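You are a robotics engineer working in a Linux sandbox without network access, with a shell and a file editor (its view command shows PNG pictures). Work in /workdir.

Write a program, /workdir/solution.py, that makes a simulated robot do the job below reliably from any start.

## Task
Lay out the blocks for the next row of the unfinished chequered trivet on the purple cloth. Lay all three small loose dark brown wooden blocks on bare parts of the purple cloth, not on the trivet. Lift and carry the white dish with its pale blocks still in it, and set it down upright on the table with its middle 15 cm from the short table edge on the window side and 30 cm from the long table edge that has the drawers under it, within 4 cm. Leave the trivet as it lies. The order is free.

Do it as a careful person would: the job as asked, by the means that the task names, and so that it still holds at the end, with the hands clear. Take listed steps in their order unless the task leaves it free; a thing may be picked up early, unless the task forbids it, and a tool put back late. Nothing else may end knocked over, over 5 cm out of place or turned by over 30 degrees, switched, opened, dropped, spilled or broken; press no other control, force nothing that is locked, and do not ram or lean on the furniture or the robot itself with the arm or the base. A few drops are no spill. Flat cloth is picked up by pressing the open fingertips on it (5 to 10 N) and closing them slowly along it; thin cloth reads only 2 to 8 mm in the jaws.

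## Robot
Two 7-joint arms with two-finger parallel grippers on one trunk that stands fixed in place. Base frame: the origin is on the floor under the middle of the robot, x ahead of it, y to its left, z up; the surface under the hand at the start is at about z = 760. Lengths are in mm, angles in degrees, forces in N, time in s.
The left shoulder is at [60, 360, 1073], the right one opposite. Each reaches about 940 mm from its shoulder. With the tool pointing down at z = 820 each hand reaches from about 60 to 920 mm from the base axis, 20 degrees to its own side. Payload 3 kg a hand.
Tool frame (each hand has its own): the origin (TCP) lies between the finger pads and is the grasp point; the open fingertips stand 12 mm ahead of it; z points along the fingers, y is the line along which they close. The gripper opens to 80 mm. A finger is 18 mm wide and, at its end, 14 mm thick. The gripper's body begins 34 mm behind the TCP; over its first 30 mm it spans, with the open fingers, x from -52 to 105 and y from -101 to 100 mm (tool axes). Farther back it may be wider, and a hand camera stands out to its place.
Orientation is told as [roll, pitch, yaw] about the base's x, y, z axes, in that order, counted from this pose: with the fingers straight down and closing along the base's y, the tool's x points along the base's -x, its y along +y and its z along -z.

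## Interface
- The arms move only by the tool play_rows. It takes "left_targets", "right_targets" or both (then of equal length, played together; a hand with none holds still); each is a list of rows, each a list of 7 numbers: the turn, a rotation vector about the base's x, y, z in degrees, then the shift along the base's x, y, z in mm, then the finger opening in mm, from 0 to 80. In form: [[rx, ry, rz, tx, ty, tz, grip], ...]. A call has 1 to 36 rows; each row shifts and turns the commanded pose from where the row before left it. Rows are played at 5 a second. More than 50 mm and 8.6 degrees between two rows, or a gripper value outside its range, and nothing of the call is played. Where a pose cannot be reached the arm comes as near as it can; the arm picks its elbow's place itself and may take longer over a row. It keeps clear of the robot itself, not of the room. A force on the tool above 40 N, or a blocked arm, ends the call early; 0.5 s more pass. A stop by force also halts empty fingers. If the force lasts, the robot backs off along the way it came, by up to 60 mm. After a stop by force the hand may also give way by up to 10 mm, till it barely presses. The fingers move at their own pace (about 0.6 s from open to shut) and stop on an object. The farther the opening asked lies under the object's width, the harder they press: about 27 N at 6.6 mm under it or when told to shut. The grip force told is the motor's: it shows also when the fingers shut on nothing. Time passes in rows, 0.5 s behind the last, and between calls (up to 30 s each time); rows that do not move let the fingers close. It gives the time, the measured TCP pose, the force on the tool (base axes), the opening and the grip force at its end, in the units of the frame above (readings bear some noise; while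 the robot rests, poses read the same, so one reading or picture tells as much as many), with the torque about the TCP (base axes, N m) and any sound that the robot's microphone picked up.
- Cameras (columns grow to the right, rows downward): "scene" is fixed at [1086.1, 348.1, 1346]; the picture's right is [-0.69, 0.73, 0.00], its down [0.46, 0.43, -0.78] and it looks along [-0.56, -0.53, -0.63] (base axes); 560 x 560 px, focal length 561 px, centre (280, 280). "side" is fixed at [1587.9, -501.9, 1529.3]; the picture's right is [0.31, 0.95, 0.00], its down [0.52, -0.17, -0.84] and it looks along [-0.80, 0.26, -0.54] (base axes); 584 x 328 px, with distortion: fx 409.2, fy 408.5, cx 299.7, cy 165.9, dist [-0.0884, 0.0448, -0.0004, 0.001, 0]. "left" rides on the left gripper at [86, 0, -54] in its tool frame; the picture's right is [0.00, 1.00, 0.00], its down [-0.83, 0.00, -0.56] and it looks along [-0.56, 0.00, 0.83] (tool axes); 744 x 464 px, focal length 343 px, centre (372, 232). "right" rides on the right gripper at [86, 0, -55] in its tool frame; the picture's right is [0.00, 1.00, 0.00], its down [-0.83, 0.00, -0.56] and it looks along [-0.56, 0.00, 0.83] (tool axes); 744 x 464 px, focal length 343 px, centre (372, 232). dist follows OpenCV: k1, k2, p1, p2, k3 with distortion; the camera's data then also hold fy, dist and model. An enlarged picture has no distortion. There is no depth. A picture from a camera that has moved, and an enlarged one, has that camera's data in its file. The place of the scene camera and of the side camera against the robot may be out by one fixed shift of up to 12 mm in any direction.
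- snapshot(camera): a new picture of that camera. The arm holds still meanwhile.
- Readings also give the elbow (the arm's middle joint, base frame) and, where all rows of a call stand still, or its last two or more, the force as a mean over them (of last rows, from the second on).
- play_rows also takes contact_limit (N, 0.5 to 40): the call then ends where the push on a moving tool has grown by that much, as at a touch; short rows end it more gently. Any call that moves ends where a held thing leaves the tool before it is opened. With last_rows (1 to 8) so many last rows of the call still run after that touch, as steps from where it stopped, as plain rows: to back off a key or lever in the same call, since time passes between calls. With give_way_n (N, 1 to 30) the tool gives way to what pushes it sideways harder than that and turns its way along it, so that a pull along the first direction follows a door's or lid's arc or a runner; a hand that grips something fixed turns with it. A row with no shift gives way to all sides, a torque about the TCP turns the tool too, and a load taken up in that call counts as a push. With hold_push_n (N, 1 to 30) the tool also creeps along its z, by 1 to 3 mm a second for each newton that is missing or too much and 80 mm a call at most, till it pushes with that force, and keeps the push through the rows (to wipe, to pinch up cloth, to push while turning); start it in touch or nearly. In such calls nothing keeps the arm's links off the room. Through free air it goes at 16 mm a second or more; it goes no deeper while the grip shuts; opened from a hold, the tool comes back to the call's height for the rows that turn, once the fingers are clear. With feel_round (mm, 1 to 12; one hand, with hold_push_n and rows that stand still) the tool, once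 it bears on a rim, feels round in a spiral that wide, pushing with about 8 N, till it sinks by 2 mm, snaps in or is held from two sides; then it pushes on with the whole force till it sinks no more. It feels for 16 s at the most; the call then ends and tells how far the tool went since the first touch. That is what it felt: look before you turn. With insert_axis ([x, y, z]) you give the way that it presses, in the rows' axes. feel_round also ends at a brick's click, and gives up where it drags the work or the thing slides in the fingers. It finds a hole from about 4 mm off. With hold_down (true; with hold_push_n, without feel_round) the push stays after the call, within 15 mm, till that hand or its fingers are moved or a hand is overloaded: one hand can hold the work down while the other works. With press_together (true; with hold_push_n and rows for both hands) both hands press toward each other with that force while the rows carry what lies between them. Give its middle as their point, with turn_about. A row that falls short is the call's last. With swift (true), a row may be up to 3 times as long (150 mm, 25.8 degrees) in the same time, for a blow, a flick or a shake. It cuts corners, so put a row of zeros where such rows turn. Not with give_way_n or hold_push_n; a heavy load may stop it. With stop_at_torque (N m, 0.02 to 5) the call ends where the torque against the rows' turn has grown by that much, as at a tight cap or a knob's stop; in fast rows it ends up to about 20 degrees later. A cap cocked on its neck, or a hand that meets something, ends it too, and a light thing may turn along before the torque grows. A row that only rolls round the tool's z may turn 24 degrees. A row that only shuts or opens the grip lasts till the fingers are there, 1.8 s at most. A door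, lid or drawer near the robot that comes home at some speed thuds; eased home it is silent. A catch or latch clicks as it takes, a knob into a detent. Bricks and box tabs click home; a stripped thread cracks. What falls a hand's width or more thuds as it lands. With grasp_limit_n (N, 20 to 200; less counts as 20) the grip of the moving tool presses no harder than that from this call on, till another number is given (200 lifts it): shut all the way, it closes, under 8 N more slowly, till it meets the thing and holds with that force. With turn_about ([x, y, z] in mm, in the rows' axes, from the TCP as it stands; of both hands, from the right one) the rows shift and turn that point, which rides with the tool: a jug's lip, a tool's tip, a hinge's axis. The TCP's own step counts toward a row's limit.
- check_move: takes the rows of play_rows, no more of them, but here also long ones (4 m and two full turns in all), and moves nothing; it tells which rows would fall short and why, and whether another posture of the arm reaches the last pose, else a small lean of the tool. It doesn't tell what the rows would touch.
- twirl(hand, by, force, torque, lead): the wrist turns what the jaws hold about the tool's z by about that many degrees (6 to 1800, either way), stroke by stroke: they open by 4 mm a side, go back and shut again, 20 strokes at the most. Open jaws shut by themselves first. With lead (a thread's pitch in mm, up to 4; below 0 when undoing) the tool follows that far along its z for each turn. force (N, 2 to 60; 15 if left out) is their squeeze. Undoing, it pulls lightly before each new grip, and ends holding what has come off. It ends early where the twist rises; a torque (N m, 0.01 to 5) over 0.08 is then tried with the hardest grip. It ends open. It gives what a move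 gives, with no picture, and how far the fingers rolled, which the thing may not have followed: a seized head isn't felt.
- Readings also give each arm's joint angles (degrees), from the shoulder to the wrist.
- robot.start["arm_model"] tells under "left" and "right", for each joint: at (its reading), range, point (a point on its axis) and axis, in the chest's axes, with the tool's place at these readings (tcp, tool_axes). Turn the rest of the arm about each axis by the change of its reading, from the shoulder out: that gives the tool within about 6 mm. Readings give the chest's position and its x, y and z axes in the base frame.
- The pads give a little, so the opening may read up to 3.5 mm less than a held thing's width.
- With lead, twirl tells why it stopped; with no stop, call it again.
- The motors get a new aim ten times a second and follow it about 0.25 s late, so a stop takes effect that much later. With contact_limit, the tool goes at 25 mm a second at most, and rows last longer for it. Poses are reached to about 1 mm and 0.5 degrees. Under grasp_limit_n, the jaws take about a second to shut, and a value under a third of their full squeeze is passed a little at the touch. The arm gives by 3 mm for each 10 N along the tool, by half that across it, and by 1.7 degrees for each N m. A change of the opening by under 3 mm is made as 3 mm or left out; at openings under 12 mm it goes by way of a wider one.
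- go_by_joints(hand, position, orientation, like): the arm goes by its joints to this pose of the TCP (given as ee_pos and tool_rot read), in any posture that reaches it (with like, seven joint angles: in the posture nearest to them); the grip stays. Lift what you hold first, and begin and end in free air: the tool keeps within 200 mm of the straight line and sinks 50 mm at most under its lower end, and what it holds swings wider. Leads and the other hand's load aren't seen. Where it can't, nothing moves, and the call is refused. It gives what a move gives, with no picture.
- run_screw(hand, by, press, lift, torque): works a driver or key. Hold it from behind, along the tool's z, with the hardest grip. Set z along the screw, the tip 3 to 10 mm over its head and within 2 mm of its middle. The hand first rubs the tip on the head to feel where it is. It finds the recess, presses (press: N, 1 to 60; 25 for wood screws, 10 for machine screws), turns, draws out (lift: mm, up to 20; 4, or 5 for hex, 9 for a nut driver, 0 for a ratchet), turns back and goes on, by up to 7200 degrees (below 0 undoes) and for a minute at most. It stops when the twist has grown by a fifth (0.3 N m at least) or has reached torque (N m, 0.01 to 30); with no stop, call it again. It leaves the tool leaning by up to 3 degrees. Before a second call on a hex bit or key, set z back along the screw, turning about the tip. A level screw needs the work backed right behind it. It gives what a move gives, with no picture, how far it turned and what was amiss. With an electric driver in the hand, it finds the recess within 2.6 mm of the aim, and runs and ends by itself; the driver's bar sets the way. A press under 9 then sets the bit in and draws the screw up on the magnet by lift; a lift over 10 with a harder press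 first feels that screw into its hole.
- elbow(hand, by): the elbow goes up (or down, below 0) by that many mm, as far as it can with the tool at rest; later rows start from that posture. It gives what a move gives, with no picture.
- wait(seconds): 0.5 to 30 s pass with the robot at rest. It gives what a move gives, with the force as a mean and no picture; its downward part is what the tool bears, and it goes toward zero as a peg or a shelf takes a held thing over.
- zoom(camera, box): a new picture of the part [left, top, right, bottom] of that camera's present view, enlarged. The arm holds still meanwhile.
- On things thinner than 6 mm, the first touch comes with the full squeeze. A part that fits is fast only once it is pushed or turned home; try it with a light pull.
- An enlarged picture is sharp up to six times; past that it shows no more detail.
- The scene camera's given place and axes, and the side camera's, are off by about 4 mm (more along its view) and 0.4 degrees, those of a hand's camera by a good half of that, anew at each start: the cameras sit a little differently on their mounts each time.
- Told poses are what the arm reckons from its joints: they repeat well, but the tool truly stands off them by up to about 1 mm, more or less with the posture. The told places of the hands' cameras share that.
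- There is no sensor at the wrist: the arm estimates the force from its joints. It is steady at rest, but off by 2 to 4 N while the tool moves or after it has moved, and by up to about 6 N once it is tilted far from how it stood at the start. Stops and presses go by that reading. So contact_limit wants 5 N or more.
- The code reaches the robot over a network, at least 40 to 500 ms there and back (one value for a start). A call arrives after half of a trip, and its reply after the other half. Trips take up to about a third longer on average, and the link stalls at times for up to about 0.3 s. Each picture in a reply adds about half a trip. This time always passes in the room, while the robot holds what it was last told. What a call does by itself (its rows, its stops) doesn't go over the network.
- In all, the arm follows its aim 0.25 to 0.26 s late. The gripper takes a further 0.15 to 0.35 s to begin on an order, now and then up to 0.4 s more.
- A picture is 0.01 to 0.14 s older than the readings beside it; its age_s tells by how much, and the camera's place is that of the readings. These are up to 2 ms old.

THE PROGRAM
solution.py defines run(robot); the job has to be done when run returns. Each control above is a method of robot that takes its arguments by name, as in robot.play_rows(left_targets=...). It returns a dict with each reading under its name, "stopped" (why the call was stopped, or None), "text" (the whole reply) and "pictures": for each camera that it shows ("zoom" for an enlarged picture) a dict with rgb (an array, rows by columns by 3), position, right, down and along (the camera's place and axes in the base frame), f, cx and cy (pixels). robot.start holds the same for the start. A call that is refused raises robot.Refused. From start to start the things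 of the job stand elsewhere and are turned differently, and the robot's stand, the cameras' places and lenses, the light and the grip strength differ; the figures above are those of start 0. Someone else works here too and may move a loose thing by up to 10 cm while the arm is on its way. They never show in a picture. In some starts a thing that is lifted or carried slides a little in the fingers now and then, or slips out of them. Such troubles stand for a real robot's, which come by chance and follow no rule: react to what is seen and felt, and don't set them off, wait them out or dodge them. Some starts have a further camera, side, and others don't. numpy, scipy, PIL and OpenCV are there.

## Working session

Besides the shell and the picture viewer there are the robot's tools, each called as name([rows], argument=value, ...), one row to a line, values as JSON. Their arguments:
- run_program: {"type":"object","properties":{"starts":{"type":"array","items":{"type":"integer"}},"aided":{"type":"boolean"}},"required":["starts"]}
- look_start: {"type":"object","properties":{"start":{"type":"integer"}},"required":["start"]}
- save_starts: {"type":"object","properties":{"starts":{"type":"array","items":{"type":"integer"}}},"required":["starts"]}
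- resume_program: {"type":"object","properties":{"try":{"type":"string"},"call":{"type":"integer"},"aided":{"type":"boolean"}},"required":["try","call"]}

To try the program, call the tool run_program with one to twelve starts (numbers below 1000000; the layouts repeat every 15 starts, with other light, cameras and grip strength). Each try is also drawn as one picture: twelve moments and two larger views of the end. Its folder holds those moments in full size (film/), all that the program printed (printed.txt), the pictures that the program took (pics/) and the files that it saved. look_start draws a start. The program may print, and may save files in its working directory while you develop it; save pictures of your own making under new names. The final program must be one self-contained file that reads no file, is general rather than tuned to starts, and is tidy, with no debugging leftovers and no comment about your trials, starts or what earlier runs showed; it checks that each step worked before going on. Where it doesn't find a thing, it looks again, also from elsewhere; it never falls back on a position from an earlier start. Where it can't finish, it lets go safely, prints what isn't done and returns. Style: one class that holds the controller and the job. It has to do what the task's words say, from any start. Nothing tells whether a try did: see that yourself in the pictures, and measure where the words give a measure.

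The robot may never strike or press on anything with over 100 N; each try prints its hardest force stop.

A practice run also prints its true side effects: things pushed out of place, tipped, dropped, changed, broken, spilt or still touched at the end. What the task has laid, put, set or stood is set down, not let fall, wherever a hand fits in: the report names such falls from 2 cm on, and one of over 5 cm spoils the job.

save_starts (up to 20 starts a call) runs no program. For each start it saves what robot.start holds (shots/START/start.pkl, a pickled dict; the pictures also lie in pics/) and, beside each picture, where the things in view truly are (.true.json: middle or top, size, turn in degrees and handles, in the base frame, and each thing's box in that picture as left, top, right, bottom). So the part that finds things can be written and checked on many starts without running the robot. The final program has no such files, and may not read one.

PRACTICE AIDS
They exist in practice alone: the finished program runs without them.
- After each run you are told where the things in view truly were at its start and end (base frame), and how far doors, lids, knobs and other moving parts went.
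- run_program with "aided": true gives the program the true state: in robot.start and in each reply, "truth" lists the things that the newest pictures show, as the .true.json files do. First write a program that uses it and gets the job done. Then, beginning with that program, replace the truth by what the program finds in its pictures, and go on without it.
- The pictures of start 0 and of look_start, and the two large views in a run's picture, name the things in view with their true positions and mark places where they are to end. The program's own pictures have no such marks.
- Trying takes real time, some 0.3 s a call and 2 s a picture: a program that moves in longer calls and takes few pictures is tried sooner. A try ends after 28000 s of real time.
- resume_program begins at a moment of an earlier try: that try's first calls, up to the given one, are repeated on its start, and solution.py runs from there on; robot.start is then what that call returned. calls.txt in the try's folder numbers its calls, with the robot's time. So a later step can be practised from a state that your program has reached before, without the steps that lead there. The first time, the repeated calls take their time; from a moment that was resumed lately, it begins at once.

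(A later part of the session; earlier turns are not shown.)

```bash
        """Move a block onto the spot or toward it. Returns where it should be looked for now."""
        grasp, place = self.plan_transfer(block, spot)
        if grasp is None:
            print(f"The block at {block.xy.round()} is out of reach.")
            return None
        hand = grasp.hand
        height = self.pick_block(block, grasp)
        if height is None:
            return block.xy
        self.blocks = [other for other in self.blocks if np.linalg.norm(other.xy - block.xy) > 8]
        if not (self.holding(hand) and self.carry_block(hand, place)):
            print("The block did not arrive in the fingers.")
        here = self.aim[hand]
        rise = CLOTH_THICKNESS * (int(self.at(self.outline, here[:2])) - int(self.at(self.outline, block.xy)))
        self.set_block_down(hand, np.r_[here[:2], height + rise + 0.8, here[3:]])
        return here[:2]

    def lay_blocks(self):
        """Go on until the cloth shows all the blocks. True if it does."""
        searches, tried, last = 0, [], None
        for _ in range(30):
            view = self.look_at_cloth()
            missing = BLOCK_COUNT - len(self.laid_blocks())
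            if missing <= 0:
                return True
            spot = self.choose_spot(view, missing)
            if spot is None:
                print("There is no room left on the cloth.")
                return False
            if last is not None and self.block_near(last, 30) is None:
                self.look_at(last, 260)
            last = None

            def failures(block):
                return sum(np.linalg.norm(block.xy - xy) < 10 for xy in tried)

            def candidates():
                return [block for block in self.loose_blocks() if failures(block) < 4]

            if not candidates():
                searches += 1
                if searches > 5:
                    return False
                self.survey(searches, until=candidates)
                continue
            block = min(candidates(), key=lambda block: (
                failures(block), np.linalg.norm(block.xy - self.shoulder("right")[:2])))
            tried.append(block.xy)
            self.look_at(block.xy, 175)
            block = self.block_near(block.xy, 12)
            if block is None:
                last = tried[-1]
            elif not self.is_laid(block):
                last = self.transfer(block, spot)
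        return False

    # ------------------------------------------------------------------ the dish

    def find_dish(self, view):
        """The middle of the dish: a white disc of its size with a darker outside."""
        rgb, seen = self.plan_view(view.picture, TABLE_Z + DISH_HEIGHT - 0.5)
        white = cv2.GaussianBlur(np.log(rgb.min(axis=2) + 15), (0, 0), 0.8)
        pale = (rgb.min(axis=2) > 0.6 * rgb.max(axis=2)) & (rgb.min(axis=2) > 50)
        signed = np.where(seen, np.where(pale, 1, -1), 0).astype(np.float32)
        distance = np.hypot(*np.mgrid[-95:96, -95:96]) - DISH_RADIUS
        inside, outside = (distance > -22) & (distance < -3), (distance > 3) & (distance < 12)
        fit = cv2.filter2D(signed, -1, np.float32(inside / inside.sum() - outside / outside.sum()))
        if fit.max() < 0.9:
            return None
        centre = np.unravel_index(fit.argmax(), MAP_SHAPE) + MAP_ORIGIN
        rays = self.heading(np.arange(0, 360, 3)).T
        radii = np.arange(DISH_RADIUS - 12, DISH_RADIUS + 12)
        samples = centre + rays[:, None] * radii[:, None]
        profile = self.at(white, samples)
        fall = profile[:, :-3] - profile[:, 3:]
        good = self.at(seen, samples).all(axis=1) & (fall.max(axis=1) > 0.3)
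        rim = (centre + rays * (radii[fall.argmax(axis=1)] + 1.5)[:, None])[good]
        if len(rim) < 45:
            return None
        circle = least_squares(lambda c: np.linalg.norm(rim - c[:2], axis=1) - c[2],
                               np.r_[centre, DISH_RADIUS], loss="cauchy")
        round_enough = np.median(abs(circle.fun)) < 2.5 and abs(circle.x[2] - DISH_RADIUS) < 9
        return circle.x[:2] if round_enough else None

    def note_dish(self, view):
        centre = self.find_dish(view)
        if centre is not None:
            self.dish = centre
        return centre is not None

    def locate_dish(self):
        """Look at the dish from close by, searching for it if it is not where it was."""
        for attempt in range(4):
            if self.dish is not None:
                last = self.dish
                if any(self.note_dish(self.look_at(last, distance, "right")) for distance in (290, 380)):
                    return np.linalg.norm(self.dish - last) < 25 or self.note_dish(
                        self.look_at(self.dish, 290, "right"))
            self.dish = None
            self.survey(attempt + 1, until=lambda: self.dish is not None)
        return False

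    def rim_pose(self, centre, facing, side, yaw):
        """The pose that pinches the rim, pointing toward the dish's middle along facing."""
        return np.r_[centre - (DISH_RADIUS - 2.5) * self.heading(facing),
                     TABLE_Z + DISH_HEIGHT - 3.2, -side * RIM_LEAN, 0, yaw]

    def hand_room(self, clear, centre, facing, side):
        """How far the outer finger, the low end of the gripper and its camera stay from things."""
        def part(out, length, width, across=0.0):
            return self.rectangle(centre - out * self.heading(facing), facing, length, width, across)

        room = [self.at(clear, part(*size)).min()
                for size in ((107, 10, 18), (160, 70, 40), (100, 44, 40, -side * 92))]
        return min(room[0] + 10, 25) + min(room[1], 25) + min(room[2], 25)

    def plan_dish(self, goal):
        """The poses that grip the dish here and at the goal, with the most room round the hand."""
        off_table = (np.indices(MAP_SHAPE).T + MAP_ORIGIN - self.corner).T
        off_table = np.tensordot(self.inward[0], off_table, 1) < 20
        plans = []
        maps = []
        for centre in (self.dish, goal):
            own = np.hypot(*(np.indices(MAP_SHAPE).T + MAP_ORIGIN - centre).T) < DISH_RADIUS + 16
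            maps.append(self.room_in(self.morph(self.plain | off_table | own, cv2.MORPH_CLOSE, 11)))
        for hand, facing, side in itertools.product(HANDS, range(-180, 180, 10), (1, -1)):
            for yaw, swing in itertools.product(self.yaws(hand, self.dish, facing + 90 * side),
                                                (0, 12, -12, 24, -24, 40, -40, 60, -60, 90, -90)):
                start = self.rim_pose(self.dish, facing, side, yaw)
                end = self.rim_pose(goal, facing + swing, side, yaw + swing)
                if (max(self.stretch(hand, pose) for pose in (start, end)) < EASY_STRETCH + 4
                        and np.isclose(self.yaws(hand, end, end[5]), end[5]).any()):
                    room = (2 * self.hand_room(maps[0], self.dish, facing, side)
                            + self.hand_room(maps[1], goal, facing + swing, side))
                    askew = abs((facing - self.bearing(hand, self.dish) + 180) % 360 - 180)
                    cost = abs(swing) / 3 + 10 * (abs(swing) > 25) + askew / 10 - room
                    plans.append((cost, hand, start, end))
        return min(plans, key=lambda plan: plan[0])[1:] if plans else None

    def levelled(self, pose, height):
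        """The pose over a rim pose in which the dish hangs level."""
        return np.r_[pose[:2], pose[2] + height, np.sign(pose[3]) * WALL_LEAN, pose[4:]]

    def pick_dish(self, hand, pose):
        """Pinch the rim and lift the dish level. True if it hangs in the fingers."""
        planned = self.dish
        self.opening[hand] = 22.0
        if not self.travel(hand, self.drawn_back(pose, 70)):
            return False
        if self.note_dish(self.look(hand)) and np.linalg.norm(self.dish - planned) > 5:
            return False
        self.move(hand, self.drawn_back(pose, 25), pace=15)
        if self.lower(hand, pose) < 3:
            self.grip(hand, 0)
            if self.holding(hand) and self.width(hand) < 12:
                self.move(hand, self.levelled(pose, 12), pace=10)
                self.move(hand, self.levelled(pose, DISH_LIFT), pace=6)
                return self.holding(hand)
        self.release_dish(hand)
        return False

    def set_dish_down(self, hand, pose):
        """Lower the dish, straightening the tool for the last bit to keep its body off the table."""
        if self.holding(hand):
            self.lower(hand, self.levelled(pose, 12), pace=4)
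            self.move(hand, self.raised(pose, 1), pace=8)
        self.release_dish(hand)

    def release_dish(self, hand):
        self.grip(hand, 20)
        self.move(hand, self.drawn_back(self.aim[hand], 45), pace=10)

    def move_dish(self):
        """Go on until the dish is seen at its place. True if it is."""
        goal = self.corner + np.linalg.solve(self.inward, [DISH_FROM_SHORT_EDGE, DISH_FROM_LONG_EDGE])
        for attempt in range(9):
            if not self.locate_dish():
                return False
            if np.linalg.norm(self.dish - goal) < DISH_TOLERANCE:
                return True
            plan = self.plan_dish(goal)
            if plan is None or attempt == 8:
                return False
            hand, start, end = plan
            if self.pick_dish(hand, start):
                self.move(hand, self.levelled(end, DISH_LIFT), pace=16)
                here = self.aim[hand]
                self.dish = here[:2] + DISH_RADIUS * self.heading(here[5] + 90 * np.sign(here[3]))
                self.set_dish_down(hand, np.r_[here[:2], end[2:5], here[5]])
            elif self.opening[hand] == 0:
                self.release_dish(hand)
        return False

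    # ------------------------------------------------------------------ the job

    def find(self, finder):
        """Run a finder, looking over the table again from elsewhere for as long as it fails."""
        for attempt in range(1, 4):
            if finder():
                return True
            self.survey(attempt)
        return finder()

    def run(self):
        self.survey()
        for hand in ("right", "left"):
            self.calibrate(hand)
        corner_found = self.find(self.find_corner)
        blocks_done = self.find(self.find_cloth) and self.lay_blocks()
        dish_done = corner_found and self.move_dish()
        for hand in HANDS:
            self.park(hand)
        if not blocks_done:
            print(f"Not done: only {len(self.laid_blocks())} dark blocks were seen on the cloth.")
        if not dish_done:
            print("Not done: the dish was not seen at its place.")
        if blocks_done and dish_done:
            print("Done: the blocks lie on the cloth and the dish stands at its place.")


def run(robot):
    TrivetJob(robot).run()
E
cat > off.py <<'E'
from data import *
import job, pickle, time
class Fake:
    def __init__(s): s.start=pickle.load(open('shots/0/start.pkl','rb')); s.pic=None
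    def snapshot(s,camera): return {'pictures':{camera:s.pic}}
def mk():
    f=Fake(); return f,job.TrivetJob(f)
E
cat > t6.py <<'E'
from off import *
ims=[]
for s in range(1,9):
    f,J=mk(); V=views(f'runs/007_start{s}')
    out=[]
    for c in V:
        f.pic=c; t0=time.time(); J.blocks=[]; v=J.look(c['hand']); d=J.find_dish(v); dt=time.time()-t0
        inner=J.room_in(v.seen)
        cl=[t for t in V[0]['truth'] if 'cloth' in t['name']][0]
        T=[t for t in V[0]['truth'] if t['name']=='dark wooden block']
        for t in T:
            b=J.block_near(np.array(t['centre'][:2]),10)
            if b is None and J.at(inner,t['centre'][:2])>25: print(s,c['file'][-9:],'MISS',t['centre'])
        for b in J.blocks:
            if min(np.linalg.norm(b.xy-t['centre'][:2]) for t in T)>10: print(s,c['file'][-9:],'FALSE',(b.xy-cl['centre'][:2]).round(),round(b.contrast,2))
        if d is not None: out.append((d-[t for t in V[0]['truth'] if 'dish' in t['name']][0]['centre'][:2]).round(1).tolist())
    print(s,'dish',out,'dt',round(dt,2))
    ims.append(np.dstack([J.plain*200,J.purple*255,J.purple*255]).astype(np.uint8)[::2,::2])
save('v/a.png',np.vstack([np.hstack(ims[i:i+2]) for i in (0,2,4,6)]))
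E
python3 t6.py
```

```text
1 /008_left FALSE [-76.  62.] 0.21
1 /008_left FALSE [-67.  21.] 0.26
1 /008_left FALSE [-29.  17.] 0.23
1 /008_left FALSE [-16.  57.] 0.34
1 /008_left FALSE [-18. -72.] 0.33
1 /008_left FALSE [-4. 90.] 0.3
1 /008_left FALSE [ -5. -73.] 0.26
1 /008_left FALSE [20. 43.] 0.36
1 /008_left FALSE [31. 82.] 0.35
1 /008_left FALSE [ 36. -40.] 0.38
1 /008_left FALSE [46. -3.] 0.36
1 /008_left FALSE [54. 27.] 0.35
1 /008_left FALSE [ 83. -14.] 0.31
1 /008_left FALSE [125.   0.] 0.23
1 /011_left FALSE [-77.  62.] 0.21
1 /011_left FALSE [-57.  16.] 0.24
1 /011_left FALSE [-40.  73.] 0.21
1 /011_left FALSE [-16.  55.] 0.31
1 /011_left FALSE [-13.  88.] 0.22
1 /011_left FALSE [ 2. 93.] 0.26
1 /011_left FALSE [18. 40.] 0.35
1 015_right FALSE [-202. -183.] 0.3
1 015_right FALSE [-16. -65.] 0.25
1 015_right FALSE [  6. -94.] 0.27
1 020_right FALSE [-73.  60.] 0.22
1 020_right FALSE [-49.  29.] 0.24
1 020_right FALSE [-15.  62.] 0.36
1 020_right FALSE [ -3. -60.] 0.35
1 020_right FALSE [-9. 86.] 0.27
1 020_right FALSE [ 10. -86.] 0.27
1 020_right FALSE [22. 49.] 0.31
1 020_right FALSE [ 54. -66.] 0.22
1 020_right FALSE [48. -3.] 0.34
1 020_right FALSE [ 74. -58.] 0.23
1 022_right FALSE [-56.  24.] 0.28
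1 022_right FALSE [-13.  63.] 0.37
1 022_right FALSE [  9. -85.] 0.26
1 024_right FALSE [-39. -11.] 0.35
1 dish [[2.9, 0.7]] dt 0.53
2 /003_left FALSE [-272.  152.] 0.23
2 /008_left FALSE [-139.  124.] 0.22
2 /008_left FALSE [-74.  67.] 0.24
2 /008_left FALSE [-18.  60.] 0.36
2 /008_left FALSE [-20. -66.] 0.35
2 /008_left FALSE [-9. 93.] 0.27
2 /008_left FALSE [17. 47.] 0.37
2 /008_left FALSE [28. 85.] 0.38
2 /008_left FALSE [ 29. -39.] 0.37
2 /008_left FALSE [43.  2.] 0.36
2 /008_left FALSE [50. 30.] 0.36
2 /008_left FALSE [ 77. -10.] 0.31
2 /008_left FALSE [112. 411.] 0.25
2 /010_left FALSE [-17.  58.] 0.34
2 /010_left FALSE [ 7. 11.] 0.25
2 /010_left FALSE [18. 46.] 0.39
2 /010_left FALSE [30. 82.] 0.37
2 /010_left FALSE [ 33. -36.] 0.38
2 /010_left FALSE [43.  1.] 0.38
2 /010_left FALSE [57. 29.] 0.38
2 /010_left FALSE [ 78. -10.] 0.22
2 019_right FALSE [-132. -171.] 0.33
2 019_right FALSE [ -46. -116.] 0.27
2 019_right FALSE [  2. -96.] 0.27
2 022_right FALSE [-285. -126.] 0.22
2 024_right FALSE [-72.  27.] 0.29
2 024_right FALSE [-21.  55.] 0.38
2 024_right FALSE [-10. -59.] 0.33
2 024_right FALSE [-24.  84.] 0.24
2 024_right FALSE [  6. -85.] 0.26
2 024_right FALSE [14. 49.] 0.36
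2 024_right FALSE [ 28. -38.] 0.34
2 024_right FALSE [25. 86.] 0.37
2 024_right FALSE [38.  5.] 0.37
2 024_right FALSE [48. 32.] 0.34
2 024_right FALSE [ 73. -14.] 0.35
2 027_right FALSE [-70.  29.] 0.27
2 027_right FALSE [-18.  57.] 0.38
2 027_right FALSE [  2. -84.] 0.24
2 027_right FALSE [17. 46.] 0.38
2 dish [[-1.9, 2.1], [-4.7, 9.7], [-1.5, 9.2]] dt 1.01
3 /008_left FALSE [-76.  66.] 0.24
3 /008_left FALSE [-73.  26.] 0.24
3 /008_left FALSE [-25.  62.] 0.32
3 /008_left FALSE [-37.  23.] 0.24
3 /008_left FALSE [-25. -65.] 0.35
3 /008_left FALSE [-10.  92.] 0.27
3 /008_left FALSE [-10.   2.] 0.21
3 /008_left FALSE [ 3. 14.] 0.22
3 /008_left FALSE [13. 50.] 0.34
3 /008_left FALSE [24. 87.] 0.26
3 /008_left FALSE [ 28. -32.] 0.38
3 /008_left FALSE [38.  4.] 0.32
3 /008_left FALSE [46. 32.] 0.33
3 /008_left FALSE [73. -5.] 0.3
3 /012_left FALSE [-76.  67.] 0.25
3 /012_left FALSE [-45.  77.] 0.22
3 /012_left FALSE [-24.  66.] 0.27
3 /012_left FALSE [-9. 95.] 0.27
3 /012_left FALSE [15. 50.] 0.35
3 /012_left FALSE [ 24. 102.] 0.21
3 016_right FALSE [-132. -163.] 0.29
3 016_right FALSE [ -42. -102.] 0.28
3 021_right FALSE [-80.  61.] 0.26
3 021_right FALSE [-61.  27.] 0.24
3 021_right FALSE [-19.  59.] 0.36
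3 021_right FALSE [ -6. -58.] 0.32
3 021_right FALSE [-14.  90.] 0.26
3 021_right FALSE [  5. -85.] 0.25
3 021_right FALSE [17. 53.] 0.34
3 021_right FALSE [38. 81.] 0.29
3 021_right FALSE [ 39. -41.] 0.34
3 021_right FALSE [ 36. -72.] 0.2
3 021_right FALSE [45.  8.] 0.36
3 021_right FALSE [54. 36.] 0.32
3 021_right FALSE [ 70. -56.] 0.24
3 021_right FALSE [ 88. -17.] 0.35
3 021_right FALSE [90. 70.] 0.21
3 021_right FALSE [103.  34.] 0.22
3 023_right FALSE [-60.  27.] 0.27
3 023_right FALSE [-30.  27.] 0.24
3 023_right FALSE [-16.  67.] 0.34
3 023_right FALSE [-18.  86.] 0.25
3 023_right FALSE [  6. -86.] 0.26
3 023_right FALSE [20. 46.] 0.37
3 023_right FALSE [ 43. -68.] 0.23
3 025_right FALSE [-39. -24.] 0.25
3 dish [[0.5, 2.8], [2.5, -2.3], [-1.5, -3.9]] dt 0.99
4 /008_left FALSE [-63.  23.] 0.27
4 /008_left FALSE [-23.  60.] 0.36
4 /008_left FALSE [-25. -64.] 0.35
4 /008_left FALSE [-13.  92.] 0.24
4 /008_left FALSE [11. 48.] 0.35
4 /008_left FALSE [23. 86.] 0.36
4 /008_left FALSE [ 24. -38.] 0.38
4 /008_left FALSE [37.  3.] 0.35
4 /008_left FALSE [46. 32.] 0.34
4 /008_left FALSE [72. -9.] 0.3
4 014_right FALSE [ -38. -112.] 0.26
4 017_right FALSE [-284.  -75.] 0.22
4 019_right FALSE [-58.  25.] 0.29
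4 019_right FALSE [-17.  56.] 0.37
4 019_right FALSE [ -4. -60.] 0.3
4 019_right FALSE [-12.  88.] 0.25
4 019_right FALSE [ 11. -87.] 0.27
4 019_right FALSE [19. 50.] 0.36
4 019_right FALSE [33. 89.] 0.38
4 019_right FALSE [ 41. -43.] 0.34
4 019_right FALSE [45.  5.] 0.35
4 019_right FALSE [54. 33.] 0.35
4 019_right FALSE [82. -5.] 0.33
4 021_right FALSE [-57.  26.] 0.31
4 021_right FALSE [-12.  58.] 0.36
4 021_right FALSE [-16.  86.] 0.24
4 021_right FALSE [  9. -88.] 0.25
4 021_right FALSE [22. 45.] 0.37
4 021_right FALSE [ 40. -37.] 0.34
4 dish [[3.4, 0.6], [3.3, 0.7], [2.3, -0.6]] dt 0.73
5 /008_left FALSE [-74.  66.] 0.26
5 /008_left FALSE [-61.  20.] 0.24
5 /008_left FALSE [-21.  58.] 0.36
5 /008_left FALSE [-33.  17.] 0.24
5 /008_left FALSE [-10. -63.] 0.33
5 /008_left FALSE [-7. 93.] 0.28
5 /008_left FALSE [15. 44.] 0.37
5 /008_left FALSE [25. 82.] 0.38
5 /008_left FALSE [ 30. -38.] 0.39
5 /008_left FALSE [40. -1.] 0.37
5 /008_left FALSE [53. 29.] 0.35
5 /008_left FALSE [ 76. -12.] 0.29
5 /010_left FALSE [-21.  57.] 0.34
5 /010_left FALSE [-5. 95.] 0.27
5 /010_left FALSE [15. 44.] 0.39
5 /010_left FALSE [26. 82.] 0.34
5 /010_left FALSE [ 30. -38.] 0.39
5 /010_left FALSE [40. -1.] 0.38
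5 /010_left FALSE [55. 27.] 0.37
5 /010_left FALSE [ 77. -12.] 0.23
5 017_right FALSE [ -40. -113.] 0.25
5 017_right FALSE [-19. -63.] 0.27
5 017_right FALSE [  6. -91.] 0.23
5 022_right FALSE [-69.  23.] 0.26
5 022_right FALSE [-19.  60.] 0.35
5 022_right FALSE [ -8. -63.] 0.34
5 022_right FALSE [-10.  88.] 0.26
5 022_right FALSE [  9. -87.] 0.27
5 022_right FALSE [26. 44.] 0.33
5 022_right FALSE [29. 84.] 0.37
5 022_right FALSE [ 32. -42.] 0.36
5 022_right FALSE [43. -5.] 0.35
5 022_right FALSE [ 77. -58.] 0.23
5 024_right FALSE [-60.  22.] 0.31
5 024_right FALSE [-18.  60.] 0.36
5 024_right FALSE [  6. -90.] 0.24
5 dish [[-0.3, -1.4]] dt 0.59
6 /003_left FALSE [-128.   46.] 0.22
6 /008_left FALSE [-75.  66.] 0.25
6 /008_left FALSE [-62.  22.] 0.23
6 /008_left FALSE [-25.  51.] 0.34
6 /008_left FALSE [-11.  93.] 0.27
6 /008_left FALSE [13. 45.] 0.36
6 /008_left FALSE [25. 83.] 0.33
6 /008_left FALSE [ 27. -41.] 0.37
6 /008_left FALSE [39.  1.] 0.33
6 /008_left FALSE [47. 28.] 0.35
6 /008_left FALSE [ 74. -10.] 0.28
6 /010_left FALSE [-22.  58.] 0.36
6 /010_left FALSE [-10.  96.] 0.28
6 /010_left FALSE [ 3. 11.] 0.22
6 /010_left FALSE [15. 43.] 0.37
6 /010_left FALSE [25. 83.] 0.38
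6 /013_left FALSE [-21.  58.] 0.36
6 /013_left FALSE [-8. 94.] 0.26
6 /013_left FALSE [ 3. 11.] 0.26
6 /013_left FALSE [14. 46.] 0.38
6 /013_left FALSE [26. 82.] 0.38
6 /013_left FALSE [ 28. -36.] 0.35
6 /013_left FALSE [38.  0.] 0.38
6 /013_left FALSE [54. 28.] 0.4
6 019_right FALSE [ -43. -115.] 0.27
6 019_right FALSE [-21. -65.] 0.26
6 019_right FALSE [  2. -96.] 0.23
6 023_right FALSE [-61.  23.] 0.26
6 023_right FALSE [-21.  54.] 0.33
6 023_right FALSE [ -9. -61.] 0.32
6 023_right FALSE [-16.  86.] 0.24
6 023_right FALSE [  8. -87.] 0.28
6 023_right FALSE [15. 48.] 0.35
6 023_right FALSE [ 31. -39.] 0.35
6 023_right FALSE [26. 85.] 0.37
6 023_right FALSE [41.  2.] 0.38
6 023_right FALSE [49. 30.] 0.36
6 023_right FALSE [ 77. -15.] 0.35
6 023_right FALSE [ 72. -58.] 0.24
6 026_right FALSE [-61.  24.] 0.32
6 026_right FALSE [-17.  55.] 0.37
6 026_right FALSE [ -9. -60.] 0.34
6 026_right FALSE [  5. -87.] 0.25
6 dish [[-0.3, -0.2]] dt 0.9
7 /008_left FALSE [-71.  21.] 0.25
7 /008_left FALSE [-35.  18.] 0.24
7 /008_left FALSE [-21.  57.] 0.37
7 /008_left FALSE [-23. -71.] 0.35
7 /008_left FALSE [-10.  86.] 0.26
7 /008_left FALSE [15. 45.] 0.36
7 /008_left FALSE [27. 82.] 0.38
7 /008_left FALSE [ 29. -44.] 0.36
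7 /008_left FALSE [42. -2.] 0.32
7 /008_left FALSE [49. 26.] 0.33
7 /008_left FALSE [ 75. -11.] 0.33
7 017_right FALSE [-114. -198.] 0.32
7 021_right FALSE [-58.  22.] 0.34
7 021_right FALSE [ -6. -62.] 0.3
7 021_right FALSE [-16.  52.] 0.37
7 021_right FALSE [  7. -90.] 0.22
7 021_right FALSE [18. 46.] 0.37
7 021_right FALSE [30. 88.] 0.3
7 021_right FALSE [ 32. -34.] 0.33
7 021_right FALSE [43.  1.] 0.33
7 021_right FALSE [55. 31.] 0.35
7 021_right FALSE [79. -9.] 0.34
7 024_right FALSE [-58.  21.] 0.3
7 024_right FALSE [ -7. -62.] 0.34
7 024_right FALSE [-14.  52.] 0.38
7 024_right FALSE [  5. -88.] 0.24
7 024_right FALSE [22. 41.] 0.42
7 dish [[0.8, -3.9], [-0.8, 1.6], [1.2, 3.7]] dt 0.59
8 /008_left FALSE [-78.  69.] 0.25
8 /008_left FALSE [-24.  61.] 0.34
8 /008_left FALSE [-22. -57.] 0.31
8 /008_left FALSE [-12.  95.] 0.29
8 /008_left FALSE [12. 47.] 0.35
8 /008_left FALSE [21. 85.] 0.36
8 /008_left FALSE [ 26. -32.] 0.35
8 /008_left FALSE [36.  4.] 0.36
8 /008_left FALSE [49. 32.] 0.37
8 /010_left FALSE [-82.  66.] 0.23
8 /010_left FALSE [-29.  64.] 0.2
8 /010_left FALSE [-15.  93.] 0.27
8 /010_left FALSE [12. 45.] 0.37
8 /010_left FALSE [24. 82.] 0.35
8 014_right FALSE [-136. -173.] 0.33
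8 019_right FALSE [-77.  56.] 0.23
8 019_right FALSE [-56.  31.] 0.28
8 019_right FALSE [-30.  21.] 0.3
8 019_right FALSE [-19.  58.] 0.37
8 019_right FALSE [ -9. -64.] 0.33
8 019_right FALSE [-15.  83.] 0.25
8 019_right FALSE [  7. -87.] 0.28
8 019_right FALSE [21. 41.] 0.29
8 019_right FALSE [29. 84.] 0.29
8 019_right FALSE [ 32. -42.] 0.36
8 021_right FALSE [-60.  20.] 0.29
8 021_right FALSE [-19.  58.] 0.36
8 021_right FALSE [-22.  78.] 0.23
8 021_right FALSE [  3. -89.] 0.27
8 021_right FALSE [19. 40.] 0.41
8 021_right FALSE [ 40. -72.] 0.21
8 dish [[-0.8, -1.6]] dt 0.85
```

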